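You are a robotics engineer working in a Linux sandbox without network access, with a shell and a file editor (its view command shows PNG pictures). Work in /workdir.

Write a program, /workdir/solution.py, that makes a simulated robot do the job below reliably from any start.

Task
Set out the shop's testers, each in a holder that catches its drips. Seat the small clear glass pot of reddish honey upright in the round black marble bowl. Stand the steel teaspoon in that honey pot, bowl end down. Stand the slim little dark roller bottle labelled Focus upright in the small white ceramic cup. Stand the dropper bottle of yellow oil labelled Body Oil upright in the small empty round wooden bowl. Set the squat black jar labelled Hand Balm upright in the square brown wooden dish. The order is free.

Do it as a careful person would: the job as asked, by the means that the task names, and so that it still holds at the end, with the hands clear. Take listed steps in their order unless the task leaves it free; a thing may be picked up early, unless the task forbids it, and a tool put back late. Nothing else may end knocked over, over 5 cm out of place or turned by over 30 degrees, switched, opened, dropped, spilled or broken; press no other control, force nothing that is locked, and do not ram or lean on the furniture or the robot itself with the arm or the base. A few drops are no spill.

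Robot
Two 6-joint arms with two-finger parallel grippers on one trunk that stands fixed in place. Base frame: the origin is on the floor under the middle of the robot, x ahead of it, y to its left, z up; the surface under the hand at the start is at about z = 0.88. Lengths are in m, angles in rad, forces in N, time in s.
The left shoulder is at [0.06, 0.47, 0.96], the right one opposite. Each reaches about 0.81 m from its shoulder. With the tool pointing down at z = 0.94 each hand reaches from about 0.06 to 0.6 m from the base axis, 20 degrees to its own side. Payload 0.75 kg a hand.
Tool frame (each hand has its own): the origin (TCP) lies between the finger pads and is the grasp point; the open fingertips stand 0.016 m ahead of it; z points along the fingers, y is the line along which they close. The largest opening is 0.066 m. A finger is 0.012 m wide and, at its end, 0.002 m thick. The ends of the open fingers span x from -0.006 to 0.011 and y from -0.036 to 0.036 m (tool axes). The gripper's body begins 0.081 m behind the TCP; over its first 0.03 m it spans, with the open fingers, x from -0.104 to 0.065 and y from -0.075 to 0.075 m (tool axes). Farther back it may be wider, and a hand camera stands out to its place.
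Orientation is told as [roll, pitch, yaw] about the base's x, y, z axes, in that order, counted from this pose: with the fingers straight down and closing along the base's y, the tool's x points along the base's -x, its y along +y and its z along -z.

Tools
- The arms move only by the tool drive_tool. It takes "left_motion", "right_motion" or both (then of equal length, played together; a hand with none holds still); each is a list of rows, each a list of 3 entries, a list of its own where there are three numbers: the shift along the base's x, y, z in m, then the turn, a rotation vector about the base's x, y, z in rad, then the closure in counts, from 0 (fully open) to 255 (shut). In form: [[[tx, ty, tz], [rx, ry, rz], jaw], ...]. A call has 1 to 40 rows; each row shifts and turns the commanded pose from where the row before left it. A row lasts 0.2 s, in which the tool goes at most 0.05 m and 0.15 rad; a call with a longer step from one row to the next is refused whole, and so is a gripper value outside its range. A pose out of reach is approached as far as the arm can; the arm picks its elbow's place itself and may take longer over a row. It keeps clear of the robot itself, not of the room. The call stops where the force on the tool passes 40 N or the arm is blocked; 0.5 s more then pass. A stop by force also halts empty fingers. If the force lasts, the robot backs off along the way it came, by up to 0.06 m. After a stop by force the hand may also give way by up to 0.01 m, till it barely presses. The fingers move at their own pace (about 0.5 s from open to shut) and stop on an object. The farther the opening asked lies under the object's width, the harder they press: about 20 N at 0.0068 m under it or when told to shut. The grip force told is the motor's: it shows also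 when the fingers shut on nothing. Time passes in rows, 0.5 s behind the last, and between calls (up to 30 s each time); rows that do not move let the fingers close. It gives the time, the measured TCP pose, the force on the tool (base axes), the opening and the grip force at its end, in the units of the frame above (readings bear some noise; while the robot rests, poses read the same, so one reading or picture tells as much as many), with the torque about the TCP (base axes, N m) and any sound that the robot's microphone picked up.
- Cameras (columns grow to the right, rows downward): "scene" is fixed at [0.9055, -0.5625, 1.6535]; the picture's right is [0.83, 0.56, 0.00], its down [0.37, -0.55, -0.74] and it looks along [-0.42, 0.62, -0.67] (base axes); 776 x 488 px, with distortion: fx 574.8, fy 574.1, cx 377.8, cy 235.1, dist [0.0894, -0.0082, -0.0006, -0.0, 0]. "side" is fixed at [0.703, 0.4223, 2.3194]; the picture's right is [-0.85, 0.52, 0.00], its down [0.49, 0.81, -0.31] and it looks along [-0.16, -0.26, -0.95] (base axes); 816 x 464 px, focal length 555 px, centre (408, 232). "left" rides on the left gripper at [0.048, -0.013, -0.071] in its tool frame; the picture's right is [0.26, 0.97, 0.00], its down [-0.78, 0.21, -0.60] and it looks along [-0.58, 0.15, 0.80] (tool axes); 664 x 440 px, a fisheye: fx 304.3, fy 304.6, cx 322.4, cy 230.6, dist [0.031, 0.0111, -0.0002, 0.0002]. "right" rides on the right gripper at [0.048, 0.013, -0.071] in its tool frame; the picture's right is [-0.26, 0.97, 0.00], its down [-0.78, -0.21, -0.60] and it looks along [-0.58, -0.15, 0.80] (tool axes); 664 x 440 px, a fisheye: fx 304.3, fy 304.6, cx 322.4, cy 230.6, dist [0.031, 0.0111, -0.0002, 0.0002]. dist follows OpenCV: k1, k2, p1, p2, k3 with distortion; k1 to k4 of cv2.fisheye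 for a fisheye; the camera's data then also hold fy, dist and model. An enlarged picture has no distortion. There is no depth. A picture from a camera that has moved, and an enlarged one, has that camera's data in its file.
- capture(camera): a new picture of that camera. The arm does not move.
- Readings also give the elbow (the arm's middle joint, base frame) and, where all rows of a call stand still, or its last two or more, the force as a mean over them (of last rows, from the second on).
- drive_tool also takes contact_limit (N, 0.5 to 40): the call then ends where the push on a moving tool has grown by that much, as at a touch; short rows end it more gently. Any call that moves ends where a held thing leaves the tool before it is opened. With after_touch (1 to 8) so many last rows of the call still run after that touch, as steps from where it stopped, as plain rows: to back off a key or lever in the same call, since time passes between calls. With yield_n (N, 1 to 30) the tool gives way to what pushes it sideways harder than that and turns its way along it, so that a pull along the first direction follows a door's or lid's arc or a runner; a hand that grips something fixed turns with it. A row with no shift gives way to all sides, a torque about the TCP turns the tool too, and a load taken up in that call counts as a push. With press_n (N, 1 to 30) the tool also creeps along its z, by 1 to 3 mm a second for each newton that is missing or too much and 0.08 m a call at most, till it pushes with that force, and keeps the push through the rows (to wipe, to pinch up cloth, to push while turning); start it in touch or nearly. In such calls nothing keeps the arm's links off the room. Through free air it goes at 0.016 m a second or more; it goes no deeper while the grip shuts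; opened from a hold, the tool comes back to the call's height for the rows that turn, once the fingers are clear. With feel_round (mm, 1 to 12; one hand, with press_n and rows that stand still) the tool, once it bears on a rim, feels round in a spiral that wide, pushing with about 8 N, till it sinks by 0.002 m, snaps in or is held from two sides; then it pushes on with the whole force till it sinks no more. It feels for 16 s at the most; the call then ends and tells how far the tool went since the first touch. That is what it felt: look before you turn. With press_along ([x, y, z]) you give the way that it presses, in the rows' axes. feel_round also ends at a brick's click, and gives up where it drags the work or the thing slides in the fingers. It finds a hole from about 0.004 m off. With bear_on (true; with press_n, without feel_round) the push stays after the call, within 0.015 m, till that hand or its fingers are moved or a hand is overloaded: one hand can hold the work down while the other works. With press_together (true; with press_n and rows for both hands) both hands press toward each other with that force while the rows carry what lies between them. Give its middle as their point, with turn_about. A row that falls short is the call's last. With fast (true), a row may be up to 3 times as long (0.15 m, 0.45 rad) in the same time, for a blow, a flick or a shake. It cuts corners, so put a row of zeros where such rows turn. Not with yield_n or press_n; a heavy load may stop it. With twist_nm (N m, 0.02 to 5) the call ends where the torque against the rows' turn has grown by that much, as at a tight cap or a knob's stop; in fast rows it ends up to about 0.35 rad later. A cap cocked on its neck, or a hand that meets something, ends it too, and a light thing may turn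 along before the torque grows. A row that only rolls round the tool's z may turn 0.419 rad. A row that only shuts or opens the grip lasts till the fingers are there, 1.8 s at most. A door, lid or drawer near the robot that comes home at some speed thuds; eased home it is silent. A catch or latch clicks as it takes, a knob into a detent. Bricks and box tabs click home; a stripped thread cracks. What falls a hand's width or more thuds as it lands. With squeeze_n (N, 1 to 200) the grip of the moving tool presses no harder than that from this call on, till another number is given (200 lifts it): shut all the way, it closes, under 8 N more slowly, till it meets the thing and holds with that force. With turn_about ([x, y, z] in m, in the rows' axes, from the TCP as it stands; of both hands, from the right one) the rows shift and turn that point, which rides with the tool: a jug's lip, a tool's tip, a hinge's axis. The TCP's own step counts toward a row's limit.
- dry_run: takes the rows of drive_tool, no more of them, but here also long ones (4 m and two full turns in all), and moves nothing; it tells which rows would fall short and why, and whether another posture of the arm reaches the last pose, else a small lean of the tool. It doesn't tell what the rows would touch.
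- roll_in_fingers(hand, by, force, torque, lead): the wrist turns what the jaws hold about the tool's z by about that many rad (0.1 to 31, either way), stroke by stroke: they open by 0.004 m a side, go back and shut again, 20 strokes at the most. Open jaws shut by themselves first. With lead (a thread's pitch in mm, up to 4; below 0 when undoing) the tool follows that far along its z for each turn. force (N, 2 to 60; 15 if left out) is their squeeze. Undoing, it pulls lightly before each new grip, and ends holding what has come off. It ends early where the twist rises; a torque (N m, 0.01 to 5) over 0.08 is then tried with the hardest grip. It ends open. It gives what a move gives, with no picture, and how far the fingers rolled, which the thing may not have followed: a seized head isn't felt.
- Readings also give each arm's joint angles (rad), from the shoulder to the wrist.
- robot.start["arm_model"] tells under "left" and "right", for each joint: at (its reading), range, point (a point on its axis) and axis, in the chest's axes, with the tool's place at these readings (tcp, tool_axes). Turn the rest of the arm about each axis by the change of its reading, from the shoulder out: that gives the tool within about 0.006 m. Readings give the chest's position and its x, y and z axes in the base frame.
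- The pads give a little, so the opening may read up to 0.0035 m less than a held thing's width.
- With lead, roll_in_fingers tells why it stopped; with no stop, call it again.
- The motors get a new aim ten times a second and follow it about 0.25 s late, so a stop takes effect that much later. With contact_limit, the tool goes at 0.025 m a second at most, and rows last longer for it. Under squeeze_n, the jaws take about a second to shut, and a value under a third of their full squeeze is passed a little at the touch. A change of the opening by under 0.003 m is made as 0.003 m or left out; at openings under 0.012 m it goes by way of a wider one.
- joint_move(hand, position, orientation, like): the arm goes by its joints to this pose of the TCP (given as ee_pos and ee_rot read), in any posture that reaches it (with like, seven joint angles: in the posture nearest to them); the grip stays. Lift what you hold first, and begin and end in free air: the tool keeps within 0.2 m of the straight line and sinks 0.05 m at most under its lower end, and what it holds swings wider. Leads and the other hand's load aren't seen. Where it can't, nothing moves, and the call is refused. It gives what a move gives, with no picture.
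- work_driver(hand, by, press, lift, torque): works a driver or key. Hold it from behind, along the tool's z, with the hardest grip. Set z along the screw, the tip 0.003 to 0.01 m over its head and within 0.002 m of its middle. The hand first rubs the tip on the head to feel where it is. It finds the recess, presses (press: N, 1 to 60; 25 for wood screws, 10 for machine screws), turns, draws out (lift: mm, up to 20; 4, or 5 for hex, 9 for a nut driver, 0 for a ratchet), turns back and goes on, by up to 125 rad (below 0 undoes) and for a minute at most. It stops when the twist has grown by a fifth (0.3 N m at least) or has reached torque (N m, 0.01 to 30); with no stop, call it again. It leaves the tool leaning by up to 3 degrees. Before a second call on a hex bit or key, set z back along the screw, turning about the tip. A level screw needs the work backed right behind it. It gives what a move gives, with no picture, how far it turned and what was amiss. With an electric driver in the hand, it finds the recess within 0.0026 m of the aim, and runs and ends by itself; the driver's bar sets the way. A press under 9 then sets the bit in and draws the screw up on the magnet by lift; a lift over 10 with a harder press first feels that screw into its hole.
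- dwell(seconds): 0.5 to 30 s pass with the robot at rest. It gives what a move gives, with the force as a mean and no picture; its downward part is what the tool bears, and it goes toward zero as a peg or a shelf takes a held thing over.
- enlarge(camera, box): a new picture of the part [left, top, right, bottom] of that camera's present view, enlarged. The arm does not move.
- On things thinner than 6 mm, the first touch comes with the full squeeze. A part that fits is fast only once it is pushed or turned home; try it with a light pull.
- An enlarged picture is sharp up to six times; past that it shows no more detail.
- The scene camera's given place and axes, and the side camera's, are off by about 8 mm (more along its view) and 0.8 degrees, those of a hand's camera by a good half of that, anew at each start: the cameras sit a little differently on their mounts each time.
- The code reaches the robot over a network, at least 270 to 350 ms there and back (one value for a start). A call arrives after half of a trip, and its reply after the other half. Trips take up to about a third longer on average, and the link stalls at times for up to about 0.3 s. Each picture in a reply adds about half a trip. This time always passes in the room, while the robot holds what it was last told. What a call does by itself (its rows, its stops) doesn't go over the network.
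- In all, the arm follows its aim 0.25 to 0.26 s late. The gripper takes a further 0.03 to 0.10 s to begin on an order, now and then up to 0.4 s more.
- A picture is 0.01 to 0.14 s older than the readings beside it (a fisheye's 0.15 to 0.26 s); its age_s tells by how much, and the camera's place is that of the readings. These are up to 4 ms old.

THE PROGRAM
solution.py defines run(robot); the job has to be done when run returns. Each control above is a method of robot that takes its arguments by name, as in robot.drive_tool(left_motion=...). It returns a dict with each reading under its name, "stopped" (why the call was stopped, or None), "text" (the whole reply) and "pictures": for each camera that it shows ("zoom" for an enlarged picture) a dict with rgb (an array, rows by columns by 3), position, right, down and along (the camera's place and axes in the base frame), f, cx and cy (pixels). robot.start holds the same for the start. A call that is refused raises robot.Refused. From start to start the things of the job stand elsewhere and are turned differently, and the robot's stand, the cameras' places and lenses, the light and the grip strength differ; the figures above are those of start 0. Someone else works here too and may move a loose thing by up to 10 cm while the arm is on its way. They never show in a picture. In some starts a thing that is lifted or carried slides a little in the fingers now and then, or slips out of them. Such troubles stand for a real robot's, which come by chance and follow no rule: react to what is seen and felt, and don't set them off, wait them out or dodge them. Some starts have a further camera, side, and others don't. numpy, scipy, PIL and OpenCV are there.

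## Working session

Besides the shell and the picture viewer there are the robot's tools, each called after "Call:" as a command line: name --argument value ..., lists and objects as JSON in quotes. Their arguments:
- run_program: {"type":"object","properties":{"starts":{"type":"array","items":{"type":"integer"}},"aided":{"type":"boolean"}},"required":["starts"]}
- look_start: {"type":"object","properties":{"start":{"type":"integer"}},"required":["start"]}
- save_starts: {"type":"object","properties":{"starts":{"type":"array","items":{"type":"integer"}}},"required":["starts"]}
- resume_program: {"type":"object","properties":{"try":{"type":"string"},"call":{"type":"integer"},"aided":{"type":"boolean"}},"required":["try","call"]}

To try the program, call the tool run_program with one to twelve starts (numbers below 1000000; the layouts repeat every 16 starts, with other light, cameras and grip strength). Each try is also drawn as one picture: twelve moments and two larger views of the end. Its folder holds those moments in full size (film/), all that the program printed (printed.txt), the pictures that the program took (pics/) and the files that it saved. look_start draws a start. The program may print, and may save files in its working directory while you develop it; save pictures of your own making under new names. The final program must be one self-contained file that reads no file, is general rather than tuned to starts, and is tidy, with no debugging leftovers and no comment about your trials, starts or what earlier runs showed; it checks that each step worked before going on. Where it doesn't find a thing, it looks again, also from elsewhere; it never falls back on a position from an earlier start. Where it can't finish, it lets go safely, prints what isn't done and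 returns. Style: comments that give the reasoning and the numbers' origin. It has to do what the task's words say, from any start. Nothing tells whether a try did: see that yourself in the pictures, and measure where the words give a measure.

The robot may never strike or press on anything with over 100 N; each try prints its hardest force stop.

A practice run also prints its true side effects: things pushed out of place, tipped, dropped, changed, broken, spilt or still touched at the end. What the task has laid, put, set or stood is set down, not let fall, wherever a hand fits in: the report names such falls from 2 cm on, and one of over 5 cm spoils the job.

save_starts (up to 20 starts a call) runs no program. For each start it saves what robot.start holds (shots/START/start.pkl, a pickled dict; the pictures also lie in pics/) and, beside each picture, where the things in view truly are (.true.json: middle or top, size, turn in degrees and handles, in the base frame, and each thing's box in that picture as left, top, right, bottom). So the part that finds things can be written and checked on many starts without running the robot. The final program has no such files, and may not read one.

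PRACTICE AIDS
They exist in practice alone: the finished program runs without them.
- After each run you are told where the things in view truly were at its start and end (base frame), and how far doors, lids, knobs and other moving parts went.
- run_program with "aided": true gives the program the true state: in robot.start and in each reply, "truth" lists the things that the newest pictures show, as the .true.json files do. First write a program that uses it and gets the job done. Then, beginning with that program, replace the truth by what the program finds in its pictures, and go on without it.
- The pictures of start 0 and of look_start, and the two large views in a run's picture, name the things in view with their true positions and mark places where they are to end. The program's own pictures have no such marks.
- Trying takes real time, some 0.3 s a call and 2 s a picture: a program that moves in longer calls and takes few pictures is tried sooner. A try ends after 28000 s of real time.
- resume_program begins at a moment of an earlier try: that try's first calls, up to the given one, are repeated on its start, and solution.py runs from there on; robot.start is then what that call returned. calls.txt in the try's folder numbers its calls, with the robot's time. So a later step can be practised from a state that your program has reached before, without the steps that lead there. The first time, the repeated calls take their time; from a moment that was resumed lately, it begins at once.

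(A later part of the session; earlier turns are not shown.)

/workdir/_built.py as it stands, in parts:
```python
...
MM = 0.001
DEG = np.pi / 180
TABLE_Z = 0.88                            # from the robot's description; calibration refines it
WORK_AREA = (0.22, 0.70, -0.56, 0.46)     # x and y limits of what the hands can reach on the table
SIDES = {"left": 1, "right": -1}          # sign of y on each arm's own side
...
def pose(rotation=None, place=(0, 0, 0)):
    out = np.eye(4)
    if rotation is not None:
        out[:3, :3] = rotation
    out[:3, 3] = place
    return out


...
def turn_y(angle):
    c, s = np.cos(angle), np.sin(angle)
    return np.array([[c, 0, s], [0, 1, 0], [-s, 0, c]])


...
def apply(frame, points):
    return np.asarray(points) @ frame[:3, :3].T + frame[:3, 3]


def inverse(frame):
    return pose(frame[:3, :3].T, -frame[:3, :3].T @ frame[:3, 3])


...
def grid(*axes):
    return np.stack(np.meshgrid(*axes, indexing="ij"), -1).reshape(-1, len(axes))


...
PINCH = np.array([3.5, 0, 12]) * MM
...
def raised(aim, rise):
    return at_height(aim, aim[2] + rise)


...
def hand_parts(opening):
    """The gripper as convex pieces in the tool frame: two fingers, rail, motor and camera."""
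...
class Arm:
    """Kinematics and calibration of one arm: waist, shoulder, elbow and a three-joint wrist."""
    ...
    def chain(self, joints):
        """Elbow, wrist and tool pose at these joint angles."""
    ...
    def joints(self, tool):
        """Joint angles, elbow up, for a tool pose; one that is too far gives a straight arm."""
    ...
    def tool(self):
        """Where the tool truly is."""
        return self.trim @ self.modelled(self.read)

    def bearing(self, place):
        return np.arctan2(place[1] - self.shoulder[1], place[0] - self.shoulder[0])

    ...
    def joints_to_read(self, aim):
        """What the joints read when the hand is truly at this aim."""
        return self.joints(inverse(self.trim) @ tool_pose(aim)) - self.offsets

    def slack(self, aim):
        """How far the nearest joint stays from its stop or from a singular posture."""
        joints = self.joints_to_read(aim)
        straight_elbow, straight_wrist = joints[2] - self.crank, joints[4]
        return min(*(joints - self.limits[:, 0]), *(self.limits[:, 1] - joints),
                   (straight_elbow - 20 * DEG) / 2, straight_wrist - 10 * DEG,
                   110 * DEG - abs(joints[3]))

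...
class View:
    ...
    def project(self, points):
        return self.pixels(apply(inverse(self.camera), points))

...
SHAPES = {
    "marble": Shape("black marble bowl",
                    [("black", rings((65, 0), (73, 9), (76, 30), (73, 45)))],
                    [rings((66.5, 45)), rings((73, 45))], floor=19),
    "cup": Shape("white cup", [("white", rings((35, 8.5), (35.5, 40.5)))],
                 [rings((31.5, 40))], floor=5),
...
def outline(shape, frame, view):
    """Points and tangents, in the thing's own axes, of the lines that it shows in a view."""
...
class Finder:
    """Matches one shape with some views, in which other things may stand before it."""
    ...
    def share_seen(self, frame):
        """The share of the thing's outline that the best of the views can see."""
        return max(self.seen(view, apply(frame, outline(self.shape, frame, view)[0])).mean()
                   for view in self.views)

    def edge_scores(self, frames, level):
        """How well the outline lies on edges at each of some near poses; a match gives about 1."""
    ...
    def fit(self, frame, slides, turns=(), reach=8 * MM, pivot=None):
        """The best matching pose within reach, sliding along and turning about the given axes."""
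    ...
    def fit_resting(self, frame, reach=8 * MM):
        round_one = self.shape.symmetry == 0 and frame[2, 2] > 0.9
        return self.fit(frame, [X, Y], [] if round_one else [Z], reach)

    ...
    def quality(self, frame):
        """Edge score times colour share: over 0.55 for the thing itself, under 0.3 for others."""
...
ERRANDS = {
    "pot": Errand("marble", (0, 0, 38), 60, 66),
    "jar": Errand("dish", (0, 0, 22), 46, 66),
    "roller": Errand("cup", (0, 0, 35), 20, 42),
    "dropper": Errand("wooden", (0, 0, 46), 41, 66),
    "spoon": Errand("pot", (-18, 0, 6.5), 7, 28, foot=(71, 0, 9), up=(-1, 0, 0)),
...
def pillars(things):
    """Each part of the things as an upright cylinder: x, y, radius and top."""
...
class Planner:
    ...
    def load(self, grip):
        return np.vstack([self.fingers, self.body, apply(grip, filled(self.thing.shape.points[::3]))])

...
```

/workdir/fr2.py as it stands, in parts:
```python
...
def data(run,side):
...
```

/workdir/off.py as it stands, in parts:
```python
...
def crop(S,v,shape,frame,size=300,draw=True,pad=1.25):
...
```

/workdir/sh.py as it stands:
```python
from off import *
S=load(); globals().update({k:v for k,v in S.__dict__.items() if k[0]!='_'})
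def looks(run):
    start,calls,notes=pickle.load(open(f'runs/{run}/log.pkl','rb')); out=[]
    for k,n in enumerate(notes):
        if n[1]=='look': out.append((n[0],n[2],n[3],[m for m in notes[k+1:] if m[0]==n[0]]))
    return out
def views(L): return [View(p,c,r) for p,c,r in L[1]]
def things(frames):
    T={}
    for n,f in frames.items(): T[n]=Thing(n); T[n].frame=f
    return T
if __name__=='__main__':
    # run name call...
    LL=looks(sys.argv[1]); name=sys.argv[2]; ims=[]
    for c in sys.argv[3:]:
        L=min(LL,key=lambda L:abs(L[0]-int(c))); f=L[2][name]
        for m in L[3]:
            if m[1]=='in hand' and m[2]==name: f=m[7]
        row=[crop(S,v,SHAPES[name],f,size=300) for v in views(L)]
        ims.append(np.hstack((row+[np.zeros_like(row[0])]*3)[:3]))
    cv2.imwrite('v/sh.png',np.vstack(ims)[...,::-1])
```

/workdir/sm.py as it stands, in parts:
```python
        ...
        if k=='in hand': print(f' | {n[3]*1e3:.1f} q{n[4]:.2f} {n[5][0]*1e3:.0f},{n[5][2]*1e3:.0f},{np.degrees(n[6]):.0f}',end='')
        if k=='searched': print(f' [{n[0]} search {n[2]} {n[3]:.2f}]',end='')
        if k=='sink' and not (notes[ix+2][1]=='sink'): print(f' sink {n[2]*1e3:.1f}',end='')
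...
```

View /workdir/v/sh.png

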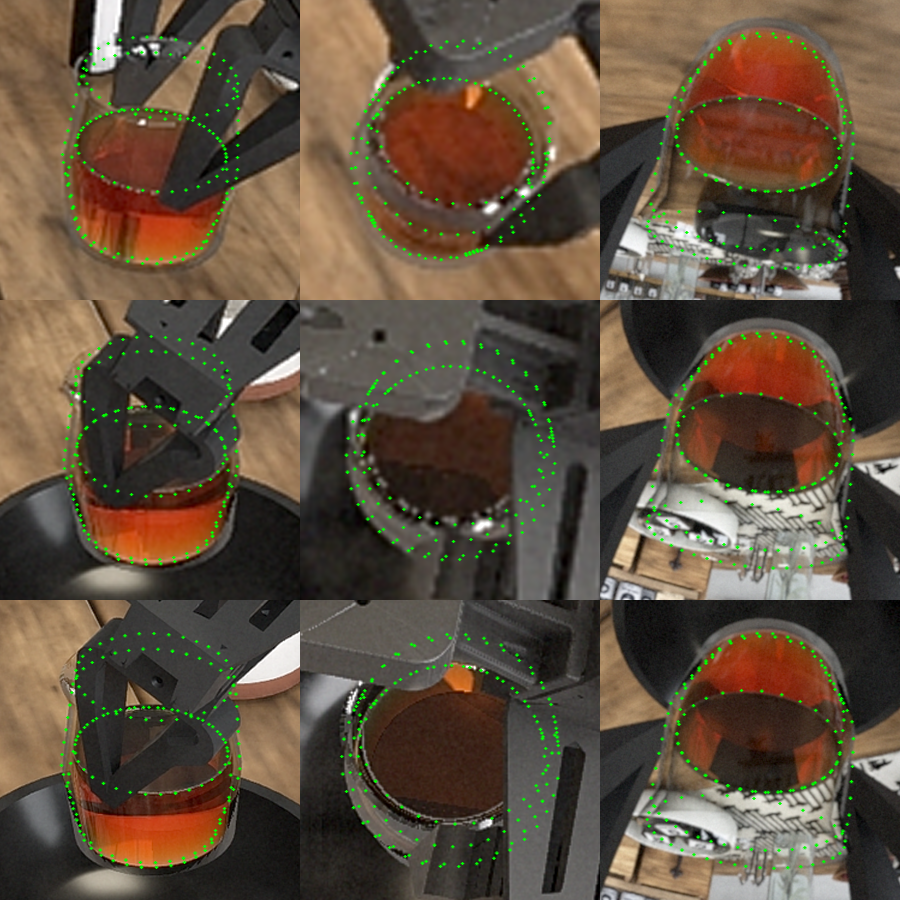

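```bash
cd /workdir; python sh.py 006_start6 spoon 278 284 290; cp v/sh.png v/a.png;  python sh.py 006_start7 spoon 276 281 286; python -c "
import cv2,numpy as np
cv2.imwrite('v/sh.png',cv2.resize(np.hstack([cv2.imread('v/a.png'),cv2.imread('v/sh.png')]),None,fx=.8,fy=.8,interpolation=cv2.INTER_AREA))"
```

```text
(no output)
```

View /workdir/v/sh.png

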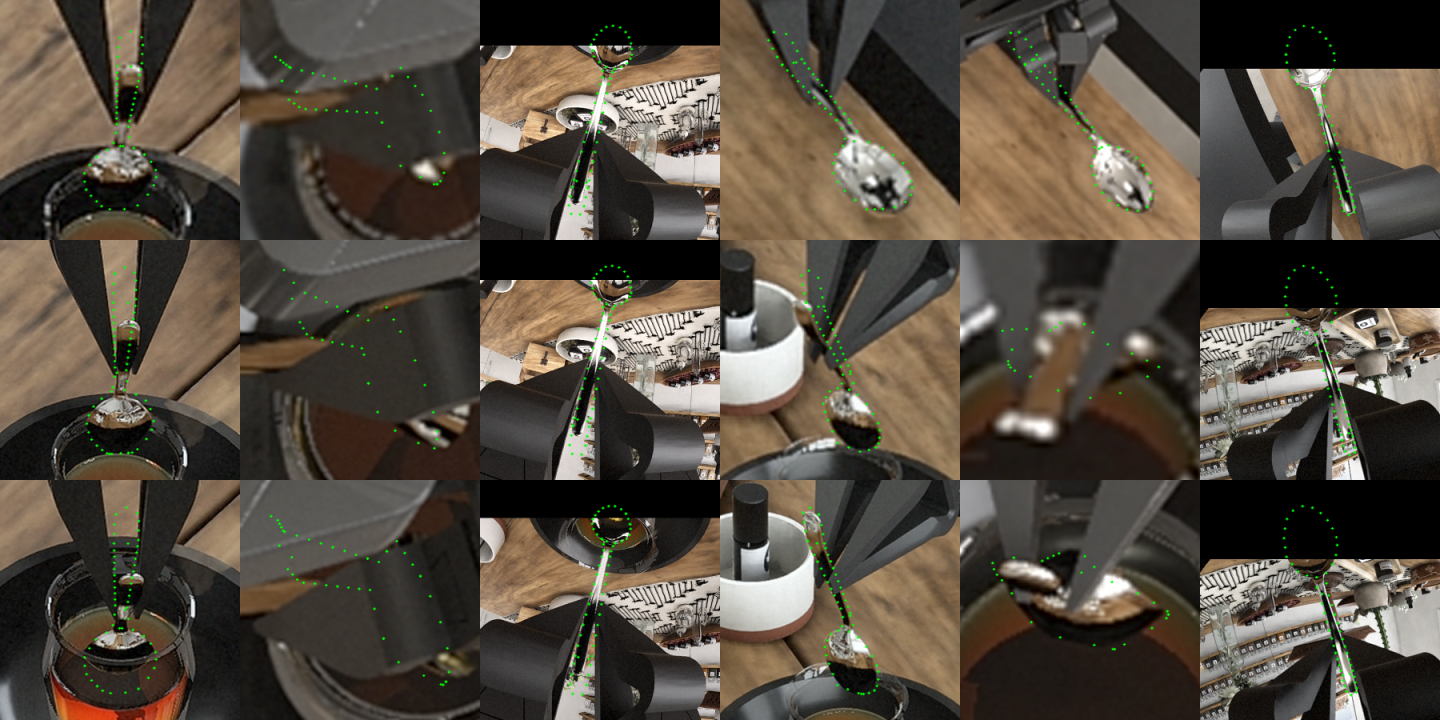

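```bash
cd /workdir; cat > ih.py <<'E'
from sh import *
import os
def episodes(run):
    start,calls,notes=pickle.load(open(f'runs/{run}/log.pkl','rb')); LL=looks(run); out=[]
    cal=[n for n in notes if n[1]=='calibration'][0]
    for ix,n in enumerate(notes):
        if n[1]!='gripped': continue
        side='left' if 'left_motion' in calls[n[0]-1][1] else 'right'; mount=cal[2][side=='right'][1]
        H=[]
        for L in LL:
            if L[0]>n[0]:
                if not any(m[1]=='in hand' and m[2]==n[2] for m in L[3]): break
                H.append(L)
        if H: out.append((n[2],H,mount,inverse(H[0][1][-1][1]@inverse(mount))@H[0][2][n[2]]))
    return out
if __name__=='__main__':
  for run in sorted(os.listdir('runs')):
    if not run.startswith(tuple(sys.argv[1].split(','))): continue
    for name,H,mount,grip in episodes(run):
        if name not in sys.argv[2:]: continue
        o=f'{run[4:]:8s}{name[:3]}'; e=ERRANDS[name]
        for L in H:
            V=views(L); tool=V[-1].camera@inverse(mount); T=things(L[2]); F=Finder(SHAPES[name],V,[t for k,t in T.items() if k!=name])
            f0=tool@grip; f=F.fit(f0,[tool[:3,0],tool[:3,2]],[tool[:3,1]],14*MM,e.pinch)
            s0=F.edge_scores(F.fit(f0,[tool[:3,0],tool[:3,2]],[tool[:3,1]],0,e.pinch)[None],1)[0]; s1=F.edge_scores(f[None],1)[0]
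            d=(inverse(tool)@f); p=(apply(d,e.pinch)-apply(grip,e.pinch))/MM; a=Rotation.from_matrix(d[:3,:3]@grip[:3,:3].T).as_rotvec()[1]/DEG
            o+=f' | {s0:.2f} {s1:.2f} {p[0]:3.0f},{p[2]:3.0f},{a:3.0f}'
        print(o)
E
python ih.py 005,006 spoon > /tmp/a.txt & python ih.py 005,006 pot dropper > /tmp/b.txt; wait; cat /tmp/a.txt; sort -k2,2 -s /tmp/b.txt
```

```text
start0  spo | 0.64 0.64  -2, -1, -0 | 0.65 0.62  -1, -0, -1 | 0.72 0.71  -1, -1, -1 | 0.55 0.53  -2, -0, -1
start2  spo | 0.64 0.63  -2, -2, -2 | 0.46 0.46  -4,  2, -2 | 0.52 0.50  -1,  4,  1 | 0.52 0.49   1,  2, -1
start1  spo | 0.87 0.91  -0,  5,  0 | 0.31 0.49  -3, -9, -6 | 0.33 0.32  -2,  3, -1 | 0.23 0.37  -2, -1, -8
start3  spo | 0.87 0.87  -0,  0,  0 | 0.55 0.55  -1, -0, -1 | 0.55 0.55  -1,  0, -2 | 0.59 0.61  -2,  0, -2
start4  spo | 0.63 0.66  -1,  1, -0 | 0.57 0.55   0, -1,  1 | 0.55 0.57   0, -2,  1 | 0.63 0.63  -1, -1,  1
start5  spo | 0.81 0.84  -0, -0,  0 | 0.65 0.67  -0, -2,  0 | 0.49 0.45   0, -1,  1 | 0.56 0.57  -0, -0, -0
start6  spo | 0.76 0.70  -0,  6,  5 | 0.21 0.24  -2, -8, -2 | 0.24 0.27   7, -2, -0 | 0.20 0.55  -6, 14,  6
start7  spo | 0.73 0.73   0, -2, -0 | 0.23 0.47  -4, -0, 10 | 0.23 0.43  -3,  0, 10 | 0.22 0.32   0,  7,  5
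start0  dro | 0.63 0.64  -1, -1, -2 | 0.68 0.68  -2, -0,  2 | 0.61 0.61  -3, -1,  2 | 0.63 0.63  -3,  0,  1
start2  dro | 0.79 0.79  -1, -1, -1 | 0.84 0.84  -1, -1, -0 | 0.82 0.82  -2, -1,  0 | 0.85 0.85  -1, -1,  0
start1  dro | 0.49 0.90   9, 12, -0 | 0.40 0.89   9, 11, -1 | 0.37 0.78   9, 10, -0 | 0.41 0.83   9, 11, -1
start3  dro | 0.75 0.75  -2, -1,  1 | 0.97 0.97  -2, -0,  0 | 1.02 1.02  -2, -0, -0 | 1.04 1.03  -1, -0, -0
start4  dro | 0.81 0.81  -0, -1, -1 | 0.84 0.84  -1, -1, -0 | 0.81 0.81  -1, -1, -0 | 0.87 0.87  -1, -1, -0
start5  dro | 0.87 0.87  -1, -1, -1 | 1.04 1.03  -1, -1, -1 | 0.91 0.90  -1, -1, -1 | 0.99 0.99  -1, -1, -0
start6  dro | 0.86 0.86  -1, -0, -1 | 0.92 0.91  -1, -1, -1 | 0.92 0.91  -1, -1, -0 | 0.85 0.85  -1, -1,  1
start7  dro | 0.39 0.73   9, 17,  1 | 0.28 0.73   8, 17,  1 | 0.31 0.68   8, 17,  2 | 0.31 0.77   8, 17,  2
start0  pot | 0.61 0.61  -1, -3, -2 | 0.62 0.62  -2, -0, -2 | 0.64 0.64  -1, -0, -1 | 0.66 0.66  -2,  1, -2
start2  pot | 0.66 0.66  -0, -1, -1 | 0.64 0.65  -1, -2, -1 | 0.66 0.66  -1, -0, -1 | 0.66 0.66  -0, -0, -0
start1  pot | 0.65 0.65  -1, -0, -0 | 0.50 0.52   0, -4, -4 | 0.57 0.57  -0, -3, -4 | 0.55 0.62   0, -5, -3
start3  pot | 0.62 0.62   1,  1, -0 | 0.63 0.63   1,  0, -1 | 0.59 0.59   0,  1, -1 | 0.65 0.65   0,  1, -0
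start4  pot | 0.62 0.62  -1, -1, -2 | 0.63 0.63  -0, -0, -4 | 0.61 0.61  -0, -0, -5 | 0.67 0.67   1,  1, -4
start5  pot | 0.68 0.68  -0, -0, -0 | 0.67 0.66   0, -1, -4 | 0.65 0.65   0,  1, -2 | 0.64 0.64   1,  0, -1
start6  pot | 0.68 0.68  -1, -2, -1 | 0.65 0.65  -1, -1,  1 | 0.59 0.59  -1, -0,  1 | 0.64 0.64  -1, -1,  1
start7  pot | 0.72 0.72  -1, -0,  1 | 0.65 0.66  -0, -1, -5 | 0.59 0.59   0,  0, -3 | 0.63 0.63  -1, -1, -5
```

```bash
cd /workdir; cat > ih2.py <<'E'
from ih import *
ims=[]
for run in ('006_start1','006_start6','006_start7'):
    for name,H,mount,grip in episodes(run):
        if name!='spoon': continue
        e=ERRANDS[name]; o=run; tot=0
        G=grid(np.arange(-24,25,1.5),np.arange(-9,9.1,1.5),np.arange(-40,41,1.5))
        for k,L in enumerate(H):
            V=views(L); tool=V[-1].camera@inverse(mount); T=things(L[2]); F=Finder(SHAPES[name],V,[t for k,t in T.items() if k!=name])
            fr=np.array([tool@grip@pose(place=e.pinch)@pose(turn_y(a*DEG))@pose(place=np.array([x,0,z])*MM-e.pinch) for x,z,a in G])
            sc=np.concatenate([F.edge_scores(c,1) for c in np.array_split(fr,len(np.unique(G[:,0])))]); b=sc.argmax(); o+=f' | {sc[b]:.2f} {G[b]}'
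            if k: tot=tot+sc
        b=tot.argmax(); print(o,'all',G[b],tot[b]/3)
        L=H[2]; V=views(L); x,z,a=G[b]; f=V[-1].camera@inverse(mount)@grip@pose(place=e.pinch)@pose(turn_y(a*DEG))@pose(place=np.array([x,0,z])*MM-e.pinch)
        ims.append(np.hstack([crop(S,v,SHAPES[name],f,size=330) for v in V]))
cv2.imwrite('v/sh.png',np.vstack(ims)[...,::-1])
E
python ih2.py
```

```text
006_start1 | 0.90 [ 1.5 -4.5  0.5] | 0.46 [-6.   7.5  6.5] | 0.39 [ 7.5  1.5 20. ] | 0.37 [-1.5 -9.   2. ] all [-6.   7.5  6.5] 0.29047274137986484
006_start6 | 0.74 [ 1.5 -6.  -5.5] | 0.32 [ -1.5   4.5 -14.5] | 0.35 [15.   9.  -2.5] | 0.39 [24.   9.   0.5] all [10.5  1.5 18.5] 0.2995200620506659
006_start7 | 0.74 [ 1.5  1.5 -1. ] | 0.44 [ -4.5   0.  -10. ] | 0.39 [  1.5   0.  -10. ] | 0.35 [ -1.5   0.  -10. ] all [  1.5   0.  -10. ] 0.3479175108591351
```

View /workdir/v/sh.png

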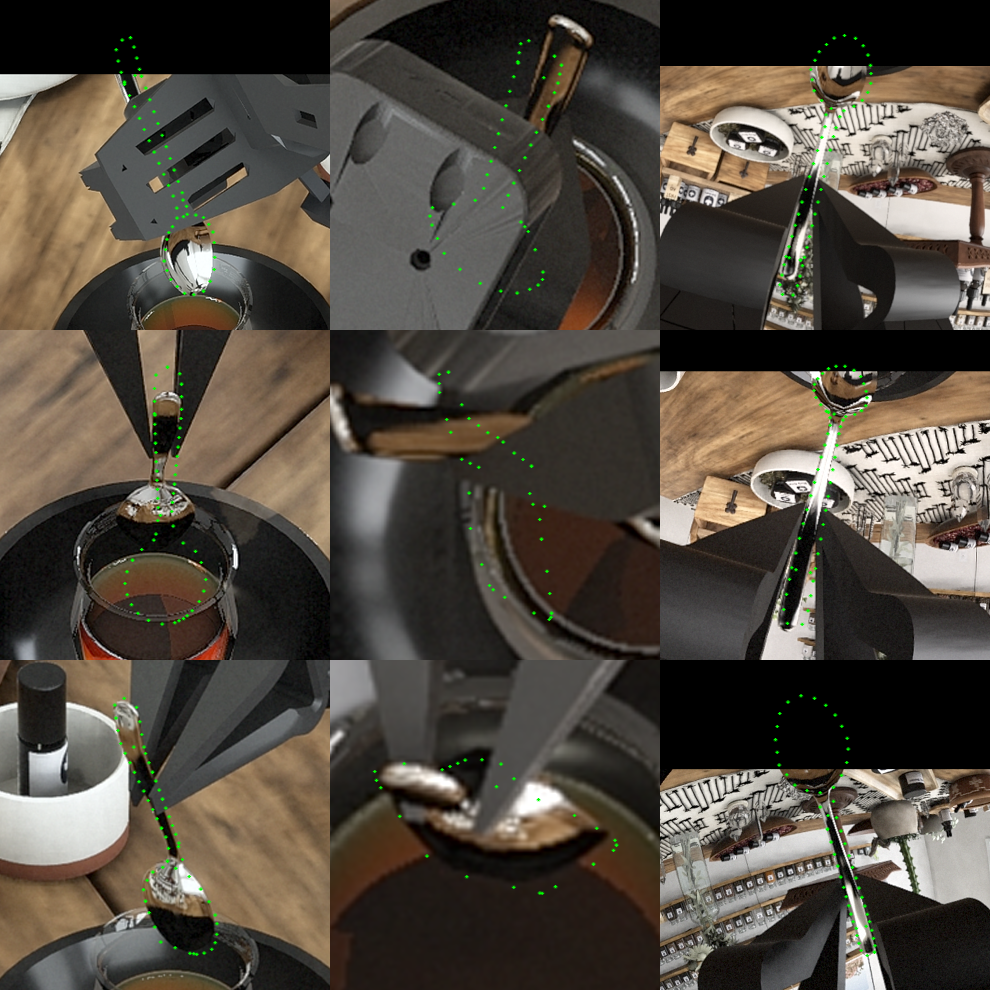

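```bash
cd /workdir; for r in 1 6 7; do python lg.py 006_start$r trim,plan 245 330 | tr '\n' ';'; echo; done; python lg.py 006_start3 trim 0 330 | tr '\n' ';'
```

```text
248 trim 228 [ 0.6 -1.2  0.4];259 trim 79 [ 0.4 -0.3 -0.4];264 trim 56 [-0.4 -0.1 -0. ];270 trim 57 [ 0.3 -0.1 -0.6];275 trim 267 [ 0.4  0.6 -0.6];280 trim 219 [ 0.1 -0.4  0.1];291 trim 179 [ 0.4 -0.2 -0.3];309 trim 249 [-0.4  0.4  0.1];
249 trim 476 [ 0.3  0.4 -0.2];249 plan spoon 7.3 left (array([265.2,  37.4, 886.5]), array([ 88.5, -30. ]));254 trim 230 [ 0.5 -1.5  0.5];262 trim 77 [-0.7 -0.1 -0.1];267 trim 44 [-0.1 -0.   0.1];273 trim 50 [ 0.2 -0.1 -0.5];278 trim 461 [ 2.3  2.  -0.4];282 trim 449 [-0.1 -0.   0. ];290 trim 381 [-0.  -0.  -0.1];307 trim 522 [-2.1  2.3 -1.5];
250 trim 444 [ 0.3  0.6 -0.1];250 plan spoon 7.7 right (array([279.4, -73.2, 886.5]), array([-99.4, -15. ]));257 trim 226 [ 2.9 -2.1 -0.1];265 trim 103 [ 0.1 -0.5  0.8];270 trim 64 [-0.4  0.2  0.1];276 trim 73 [ 0.1 -0.5 -0.5];281 trim 100 [-3.4  2.9  0. ];286 trim None [0. 0. 0.];293 trim None [0. 0. 0.];308 trim None [0. 0. 0.];
30 trim 793 [ 0.1 -0.3  0.5];30 trim 915 [-0.5  0.6  0.6];30 trim 488 [0.3 0.9 0.1];30 trim 643 [ 0.1 -1.5  0.6];30 trim 519 [0.5 0.3 0.2];30 trim 885 [-0.2  1.5 -0.5];30 trim 880 [ 0.8  0.6 -0.3];30 trim 341 [-0.3  0.3 -0.2];30 trim 673 [1.4 0.5 0.2];30 trim 464 [-0.7  0.7 -0.2];35 trim 331 [ 0.1 -0.2  0.6];41 trim 200 [-0.6 -0.2  0.5];47 trim 101 [-0.1  0.1  0.1];54 trim 121 [-0.  -0.3 -0.5];58 trim 87 [ 0.4  1.6 -0.2];62 trim 94 [ 0.2  0.1 -0.4];67 trim 50 [-0.3 -0.4  0.6];78 trim 98 [ 0.   0.2 -0.4];83 trim 670 [ 1.  -0.  -1.5];91 trim 265 [-0.9 -0.4  0.5];97 trim 82 [-0.5 -0.1  0.5];103 trim 136 [ 0.3 -0.2 -0.4];107 trim 128 [-0.2  1.7  0.6];111 trim 126 [-0.  -0.6 -0.6];116 trim 88 [0.4 0.2 0.2];130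 trim 237 [-0.2  0.5  0. ];135 trim 420 [-0.1 -2.5  0.2];144 trim 289 [-0.2 -0.4  0. ];152 trim 90 [-0.4  0.1  0.4];158 trim 117 [ 0.1 -0.  -0.1];162 trim 228 [ 0.5  1.2 -0.4];166 trim 218 [-0.1  0.4  0.2];172 trim 122 [-0.1 -0.4  0.2];187 trim 310 [ 0.4  0.3 -0.5];193 trim 411 [0.7 0.6 0.1];199 trim 233 [0. 0. 0.];207 trim 110 [-0.1 -0.8  0.1];213 trim 112 [ 0.2  0.8 -0.3];217 trim 310 [-0.2 -0.7  0.4];221 trim 313 [-0.1 -0.   0.3];227 trim 221 [ 0.   0.1 -0.1];244 trim 425 [-0.4  0.3 -0.3];250 trim 523 [ 1.3 -0.7  1. ];258 trim 158 [-0.4 -0.   0.1];263 trim 110 [-0.1  0.1  0.1];269 trim 132 [ 0.2 -0.2 -0.4];274 trim 196 [-0.8  0.7  1.3];281 trim 181 [-0.5 -0.1  0.1];289 trim 106 [-0.1 -0.2  0.1];307 trim 196 [ 0.7  0.1 -0.2];
```

```bash
cd /workdir; cat > ih3.py <<'E'
from ih import *
ims=[]
for run in ('006_start1','006_start6','006_start7'):
    for name,H,mount,grip in episodes(run):
        if name!='spoon': continue
        row=[]
        for L in (H[0],H[2]):
            V=views(L); tool=V[-1].camera@inverse(mount)
            for v in V[:2]:
                sh=SHAPES['spoon']; f=tool@grip
                u=v.project(apply(f,sh.points)); c=v.project(apply(tool,PINCH)); r=65*MM*v.picture['f']/np.linalg.norm(v.camera[:3,3]-tool[:3,3]); size=340; k=size/2/r
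                im=cv2.warpAffine((255*(v.rgb/255.)**.6).astype(np.uint8),np.array([[k,0,size/2-k*c[0]],[0,k,size/2-k*c[1]]]),(size,size),flags=cv2.INTER_CUBIC)
                P=lambda p:np.round((k*(v.project(p)-c)+size/2)*4).astype(np.int32)
                for part in hand_parts(0.0065)[:2]: cv2.polylines(im,[cv2.convexHull(P(apply(tool,part[:16])))],True,(0,255,255),1,cv2.LINE_AA,2)
                for q in P(apply(f,outline(sh,f,v)[0])): cv2.circle(im,tuple(map(int,q)),4,(0,255,0),-1,cv2.LINE_AA,2)
                row.append(im)
        ims.append(np.hstack(row))
cv2.imwrite('v/sh.png',np.vstack(ims)[...,::-1])
E
python ih3.py
```

```text
(no output)
```

View /workdir/v/sh.png

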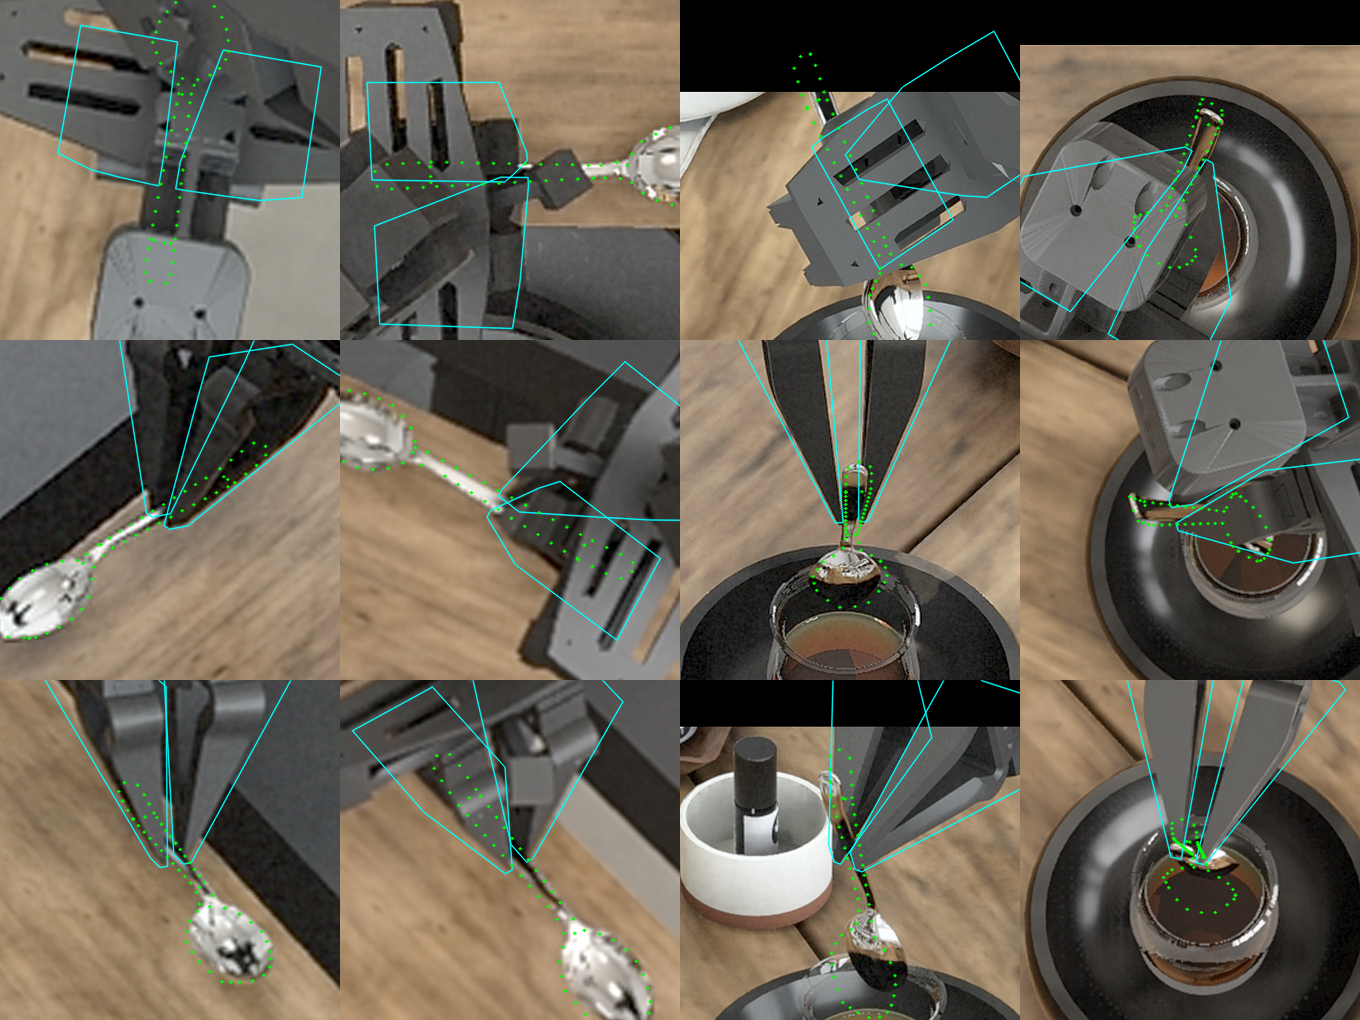

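```bash
cd /workdir; python lg.py 006_start7 drive,gripped 268 284; python - <<'E'
import pickle,numpy as np
start,calls,notes=pickle.load(open('runs/006_start7/log.pkl','rb'))
for i in range(272,280): print(i+1,calls[i][0],[ (k,len(v)) for k,v in calls[i][1].items()],calls[i][2].get('t'),[l for l in calls[i][2]['text'].split('\n') if not l.startswith(('left','right','chest','t:'))][:4])
rows=[r for c in calls[276:278] for r in c[1]['right_motion']]
open('solution.py','w').write(f'''
import pickle
rows={[[list(map(float,r[0])),list(map(float,r[1])),r[2]] for r in rows]!r}
def run(robot):
    P=[]
    for k in range(0,len(rows),5):
        r=robot.drive_tool(right_motion=rows[k:k+5]); print(k,r['right_ee_pos'],r['right_opening'],r['right_force'])
        P.append((robot.capture(camera='right')['pictures']['right'],robot.enlarge(camera='scene',box=[200,60,500,300])['pictures']['zoom']))
    pickle.dump(P,open('p.pkl','wb'))
''')
E
sed -n 272,279p runs/006_start7/calls.txt
```

```text
272 gripped spoon 0.0066
273 drv r 7 [278. -72. 904.] err [ 0.3  0.2 -2.5] [-0.1 -0.2] F [ 1.  1. -9.]
278 drv r 10 [ 515.   67. 1070.] err [  5.7   4.1 -23.6] [ 0.3 -6.4] F [ 5. 11.  5.]
282 drv r 10 [ 518.   70. 1046.] err [1.  0.3 1.9] [0.4 0.1] F [12. 21. -2.]
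283 drv r 2 [ 518.   70. 1046.] err [ 0.7 -0.4  0.6] [-0.   0.3] F [14. 17. -3.]
273 drive_tool [('right_motion', 7)] 484.6 []
274 enlarge [('camera', 5), ('box', 4)] None ['2.24 times; it has an f, cx and cy of its own']
275 enlarge [('camera', 4), ('box', 4)] None ['2.10 times; it has an f, cx and cy of its own']
276 capture [('camera', 5)] None ['taken']
277 drive_tool [('right_motion', 40)] 495.7 []
278 drive_tool [('right_motion', 10)] 498.7 []
279 enlarge [('camera', 5), ('box', 4)] None ['2.24 times; it has an f, cx and cy of its own']
280 enlarge [('camera', 4), ('box', 4)] None ['2.10 times; it has an f, cx and cy of its own']
272 482.3 s drive_tool
273 484.6 s drive_tool
274 485.0 s enlarge
275 485.6 s enlarge
276 486.1 s capture
277 495.7 s drive_tool
278 498.7 s drive_tool
279 499.1 s enlarge
```

```bash
cd /workdir; cat > fr4.py <<'E'
from fr2 import *
for run in sys.argv[1:]:
    for side in SIDES:
        a,C0,R=data(run,side)
        q=np.array([r['q'] for r in R]); dq=np.array([r['dq'] for r in R])/DEG; short=np.array([r['n']<9 for r in R]); held=np.array([r['jaw']==255 for r in R])
        E=[a.chain(x) for x in q]; re=np.array([np.linalg.norm(e[0][:2]-a.shoulder[:2])*np.sign(x[1]+a.crank) for e,x in zip(E,q)]); rw=np.array([np.linalg.norm(e[1][:2]-a.shoulder[:2]) for e in E])
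        def leads(x):
            C=pose(turn_y(np.pi),C0[:3,3]+x); return np.array([a.joints(pose(r['Rs']@C[:3,:3],C[:3,3]+r['sh']))-r['q'] for r in R])/DEG
        mov=(np.abs(dq)>.3)&short[:,None]&~held[:,None]; sg=np.sign(dq)
        def res(x):
            L=leads(x[:3]); m=x[3:9]*sg+x[9:15]*[0,1,1,0,1,0]
            m[:,1]+=(x[15]+x[16]*sg[:,1])*(rw-.4)
            return np.r_[((L-m)*mov).ravel(),(L*[1,0,0,1,1,1]*.2).ravel()]
        f=least_squares(res,np.zeros(17),loss='soft_l1',f_scale=.2)
        print(run,side[0],'off',f.x[:3]/MM,'play',f.x[3:9],'sag',f.x[[10,11,13]],'slope',f.x[15:],'res',np.sqrt((f.fun[:mov.size].reshape(-1,6)**2).sum(0)/mov.sum(0)))
E
python fr4.py 006_start1 006_start3 006_start6 006_start7
```

```text
006_start1 l off [-0.44  3.6   6.27] play [0.5  0.9  0.44 0.28 0.28 0.15] sag [-1.23  0.09 -0.11] slope [-5.35  3.76] res [0.38 0.16 0.34 0.57 0.23 0.59]
006_start1 r off [ 2.44 -6.24  9.97] play [-0.49  0.86  0.59 -0.12  0.53 -0.02] sag [-1.56 -0.15  0.09] slope [-2.66  4.08] res [0.   0.15 0.27 0.39 0.34 0.27]
006_start3 l off [-1.62  7.5  11.1 ] play [ 0.11  1.63  0.67 -0.36  0.32 -0.08] sag [-2.59  0.58  0.14] slope [-21.24  27.29] res [0.37 0.08 0.26 0.5  0.13 0.39]
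006_start3 r off [ 0.13 -3.56  4.14] play [ 0.21  1.    0.59 -0.03  0.4  -0.07] sag [-1.02 -0.27  0.06] slope [-3.94  1.3 ] res [0.23 0.17 0.39 0.28 0.3  0.4 ]
006_start6 l off [-1.01  5.32 10.33] play [-0.05  1.16  0.55  0.89  0.32  0.55] sag [-1.93 -0.42  0.78] slope [-4.77  3.35] res [0.19 1.12 1.16 1.03 0.64 1.04]
006_start6 r off [ 1.71 -2.65  4.02] play [-0.36  0.95  0.51 -0.02  0.23 -0.09] sag [-1.04 -0.53  0.21] slope [-4.9   1.44] res [0.   0.14 0.25 0.42 0.23 0.34]
006_start7 l off [1.6  2.32 6.78] play [ 0.44  0.87  0.64 -0.02  0.39 -0.08] sag [-1.1  -0.5   0.13] slope [-4.01  2.11] res [0.   0.14 0.3  0.26 0.19 0.24]
006_start7 r off [ 1.2  -4.86  6.1 ] play [-0.44  0.91  0.3   0.1   0.22 -0.06] sag [-1.42  0.04 -0.15] slope [-6.09  2.06] res [0.43 0.22 0.38 0.65 0.31 0.68]
```

```bash
cd /workdir; cat > rt.py <<'E'
from sh import *
np.set_printoptions(precision=1,suppress=True,linewidth=180)
start,calls,notes=pickle.load(open('runs/006_start6/log.pkl','rb'))
cal=[n for n in notes if n[1]=='calibration'][0]; a=Arm('left',start); a.offsets,a.mount,a.trim=cal[2][0]
aim=[n for n in notes if n[1]=='drive'][-1][4]; L=looks('006_start6')[-1]; T=things(L[2])
goal=np.array([.12,.2,1.1,0,0]); goal[3]=a.bearing(goal)
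print(aim[:3]*1e3,aim[3:]/DEG,a.slack(aim)/DEG)
for w in np.linspace(aim,goal,9): print(a.slack(w)/DEG,a.joints_to_read(w)/DEG, a.slack(raised(w,.02))/DEG)
print(pillars(T.values())*1e3)
E
python rt.py | head -12
```

```text
[ 523.2   -2.4 1049. ] [-45.2  34.6] -8.680458920138287
-8.680458920138287 [-45.9  51.6  13.9   0.3  77.9   1.5] -9.812495304422056
7.7549686253777255 [-47.2  32.3  46.7  -1.2  68.7   4.3] 4.299561287112851
14.569842950135065 [-48.9  22.4  60.4  -2.2  69.3   6.8] 11.934991585287511
19.49035994216155 [-51.1  14.2  70.2  -2.5  72.    8.6] 17.11097467372469
23.353019093211156 [-54.1   7.1  77.9  -2.3  75.8   9.5] 21.07405745678584
26.464834552445637 [-58.    0.6  84.1  -1.7  80.3   9.5] 24.220163408485906
28.957986184717004 [-63.1  -5.2  89.1  -1.   85.4   8.4] 26.714230102766304
30.88049961491544 [-69.6 -10.3  93.   -0.3  90.9   6. ] 28.62020774825814
29.45012194268985 [-77.7 -14.3  95.7  -0.   96.5   1.9] 25.594919539496228
[[ 509.9   10.9   76.   925. ]
 [ 509.9   10.9   66.5  925. ]
```

```bash
cd /workdir; cat > st.py <<'E'
from sh import *
import os
rng=np.random.default_rng(0); R=[]
for run in sys.argv[2:]:
    for L in looks(run)[1:]:
        V=views(L); T=things(L[2]); held=[m[2] for m in L[3] if m[1]=='in hand']
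        for m in L[3]:
            if m[1]!='follow' or len(m)<5 or m[2] in held: continue
            n=m[2]
            if any(k[1]=='searched' and k[2]==n and k[3]>.4 for k in L[3]): continue
            if n=='spoon' and T[n].frame[2,3]>TABLE_Z+.003: continue
            F=Finder(SHAPES[n],V,[t for k,t in T.items() if k!=n])
            for false in (0,1):
                f=T[n].frame.copy()
                if false: a=rng.uniform(0,6.3); f[:2,3]+=rng.uniform(.012,.05)*np.array([np.cos(a),np.sin(a)])
                if F.share_seen(f)<.5: continue
                f=F.fit_resting(f,4*MM)
                if false and np.linalg.norm(f[:3,3]-T[n].frame[:3,3])<.005: continue
                e=F.edge_scores(f[None],1)[0]; R.append((n+('*' if f[2,3]>TABLE_Z+.003 else ''),false,e,F.quality(f),run,L[0]))
pickle.dump(R,open(sys.argv[1],'wb'))
E
python st.py /tmp/a.pkl 006_start1 006_start3 006_start4 005_start0 & python st.py /tmp/b.pkl 006_start5 006_start6 006_start7 005_start2; wait; cat > st2.py <<'E'
import pickle,numpy as np
np.set_printoptions(precision=2,suppress=True,linewidth=180)
R=pickle.load(open('/tmp/a.pkl','rb'))+pickle.load(open('/tmp/b.pkl','rb'))
for n in sorted({r[0] for r in R}):
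    t=np.array([r[2:4] for r in R if r[0]==n and not r[1]]); f=np.array([r[2:4] for r in R if r[0]==n and r[1]])
    print(n.ljust(9),len(t),'edge',np.percentile(t[:,0],[0,5,50]),'q',np.percentile(t[:,1],[0,5,50]),'| false edge',np.percentile(f[:,0],[95,100]),'q',np.percentile(f[:,1],[95,100]))
E
python st2.py
```

```text
cup       147 edge [1.15 1.27 1.4 ] q [0.62 0.87 1.19] | false edge [0.42 0.78] q [0.34 0.76]
dish      146 edge [0.55 0.66 0.81] q [0.51 0.59 0.7 ] | false edge [0.54 0.66] q [0.44 0.64]
dropper   99 edge [0.78 0.8  0.91] q [0.78 0.8  0.91] | false edge [0.28 0.6 ] q [0.17 0.57]
dropper*  33 edge [0.83 0.89 0.98] q [0.83 0.88 0.98] | false edge [0.31 0.41] q [0.25 0.33]
jar       50 edge [0.81 0.89 1.12] q [0.62 0.81 1.03] | false edge [0.28 0.58] q [0.23 0.57]
jar*      83 edge [0.93 0.99 1.09] q [0.8  0.91 1.02] | false edge [0.34 0.5 ] q [0.32 0.46]
marble    147 edge [0.97 1.04 1.15] q [0.95 0.98 1.09] | false edge [0.58 0.74] q [0.54 0.69]
pot       26 edge [0.61 0.63 0.68] q [0.52 0.55 0.62] | false edge [0.28 0.39] q [0.21 0.34]
pot*      130 edge [0.42 0.63 0.75] q [0.09 0.2  0.47] | false edge [0.46 0.56] q [0.26 0.34]
roller    74 edge [0.76 0.88 1.13] q [0.76 0.88 1.11] | false edge [0.47 0.58] q [0.25 0.32]
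roller*   57 edge [0.64 0.7  0.85] q [0.57 0.7  0.84] | false edge [0.5  1.03] q [0.36 1.03]
spoon     120 edge [0.76 0.9  1.08] q [0.72 0.88 1.07] | false edge [0.67 0.91] q [0.59 0.86]
wooden    147 edge [0.95 1.03 1.19] q [0.64 0.75 1.03] | false edge [0.54 0.81] q [0.43 0.76]
```

```bash
cd /workdir; python - <<'E'
import pickle,numpy as np,glob
np.set_printoptions(precision=0,suppress=True)
for d in sorted(glob.glob('runs/00[56]*/log.pkl')):
    start,calls,notes=pickle.load(open(d,'rb'))
    print(d[5:16],[(n[0],n[2],round(float(n[3]),2),round(float(n[4]),2),str(n[5]*1e3)) for n in notes if n[1]=='follow' and len(n)>5 and np.linalg.norm(n[5])>.0035])
E
python lg.py 005_start0 drive,follow,plan 186 232 | grep -E 'spoon|plan|drv' | sed -n '1,6p;20,40p' | cut -c1-70
```

```text
005_start0/ [(231, 'spoon', 1.0, 0.04, '[ 6. -6.  0.]'), (273, 'cup', 1.0, 0.82, '[-5. -5.  0.]'), (273, 'roller', 0.89, 0.94, '[-6. -5.  0.]')]
005_start2/ [(186, 'dish', 1.0, 0.74, '[-1. -4.  0.]'), (186, 'jar', 1.0, 1.15, '[-2. -4.  0.]'), (227, 'spoon', 1.0, 0.05, '[ 7. -3.  0.]'), (268, 'cup', 1.0, 0.88, '[-7. -5.  0.]'), (268, 'roller', 0.89, 1.04, '[-7. -5.  0.]'), (435, 'pot', 0.98, 0.11, '[-6.  2.  0.]')]
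006_start1/ [(248, 'pot', 1.0, 0.47, '[-4.  4.  0.]'), (275, 'pot', 0.91, 0.46, '[ 1. -5.  0.]')]
006_start3/ []
006_start4/ []
006_start5/ [(173, 'dish', 0.77, 0.55, '[-5. -3.  0.]'), (269, 'dish', 1.0, 0.66, '[5. 4. 0.]')]
006_start6/ []
006_start7/ []
186 drv r 3 [ 426. -277.  951.] err [-0.2 -0.2 -0.1] [-0.1  0.2] F [13
189 plan roller 4.1 right (array([329.4, -73.5, 915. ]), array([55.8, 
191 drv r 22 [ 315.  -94. 1025.] err [-1.2 -3.5  7.4] [-0.6  0.9] F [ 
194 follow spoon 1.00 1.10 [0.3 0.3 0. ]
195 drv r 4 [ 314.  -97. 1014.] err [2.5 3.2 6.3] [0.4 0.7] F [-0.  0.
196 drv r 5 [315. -96. 996.] err [ 0.3  0.4 -1. ] [ 0.3 -0. ] F [1. 0.
216 drv r 3 [326. -78. 924.] err [-1.7 -2.4  0.9] [ 0.  -0.3] F [-6. -
217 drv r 3 [330. -73. 915.] err [ 0.   0.8 -1.2] [0.1 0. ] F [ -7. -1
218 drv r 2 [330. -73. 915.] err [ 0.5  1.3 -0.5] [0.1 0.1] F [-5. -6.
219 drv r 2 [330. -73. 915.] err [ 0.5  1.4 -0.4] [0.1 0.1] F [-3. -2.
220 drv r 2 [330. -73. 915.] err [ 0.4  1.  -0.8] [0.1 0.1] F [2. 6. 1
221 drv r 2 [330. -73. 915.] err [-0.4 -0.9 -1.9] [-0.1 -0.5] F [ 1.  
227 drv r 4 [329. -75. 931.] err [ -1.1  -2.7 -13.9] [-0.1 -1.6] F [  
228 drv r 3 [329. -75. 931.] err [ 1.4  0.7 -1. ] [-0.2 -0.3] F [  3. 
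231 follow spoon 1.00 0.04 [ 5.6 -5.9  0. ]
232 drv r 23 [507. -92. 970.] err [-0.1  3.4 14.9] [0.2 2.4] F [-15. -
```

```bash
cd /workdir; cat > mv.py <<'E'
from sh import *
np.set_printoptions(precision=0,suppress=True)
for run,c in (('005_start0',231),('005_start2',227)):
    start,calls,notes=pickle.load(open(f'runs/{run}/log.pkl','rb'))
    for L in looks(run):
        if c-45<L[0]<=c:
            T=things(L[2]); F=Finder(SHAPES['spoon'],views(L),[t for k,t in T.items() if k!='spoon'])
            d=[n for n in notes if n[1]=='drive' and n[0]<=L[0]][-1]
            print(run,L[0],calls[d[0]-1][2]['t'],round(F.share_seen(T['spoon'].frame),2),round(F.quality(F.fit_resting(T['spoon'].frame,2*MM)),2),'hand',d[4][:3]*1e3,'spoon',T['spoon'].frame[:3,3]*1e3)
    print([(n[4][:3,3]*1e3,np.degrees(np.arctan2(n[4][1,0],n[4][0,0]))) for n in notes if n[1]=='searched' and n[2]=='spoon'])
E
python mv.py
```

```text
005_start0 189 311.3 0.24 0.84 hand [ 426. -277.  950.] spoon [370. -21. 880.]
005_start0 194 321.6 1.0 1.06 hand [ 314.  -98. 1032.] spoon [370. -21. 880.]
005_start0 205 335.8 1.0 1.09 hand [315. -95. 957.] spoon [371. -21. 880.]
005_start0 215 347.2 1.0 0.02 hand [323. -83. 933.] spoon [371. -21. 880.]
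005_start0 224 357.0 1.0 0.02 hand [329. -74. 913.] spoon [371. -21. 880.]
005_start0 231 366.4 1.0 0.04 hand [331. -74. 930.] spoon [371. -21. 880.]
[(array([359.,  72., 880.]), np.float64(94.90182536345793))]
005_start2 186 296.5 0.0 0.0 hand [ 352. -380.  946.] spoon [310. -63. 880.]
005_start2 191 306.8 1.0 1.14 hand [ 318. -139. 1026.] spoon [310. -63. 880.]
005_start2 202 320.4 1.0 1.1 hand [ 318. -138.  956.] spoon [310. -63. 880.]
005_start2 210 328.7 1.0 0.03 hand [ 327. -127.  934.] spoon [310. -63. 880.]
005_start2 220 339.0 1.0 0.04 hand [ 335. -117.  915.] spoon [310. -63. 880.]
005_start2 227 348.4 1.0 0.04 hand [ 335. -119.  932.] spoon [310. -63. 880.]
[(array([382., -58., 880.]), np.float64(177.29951617791457))]
```

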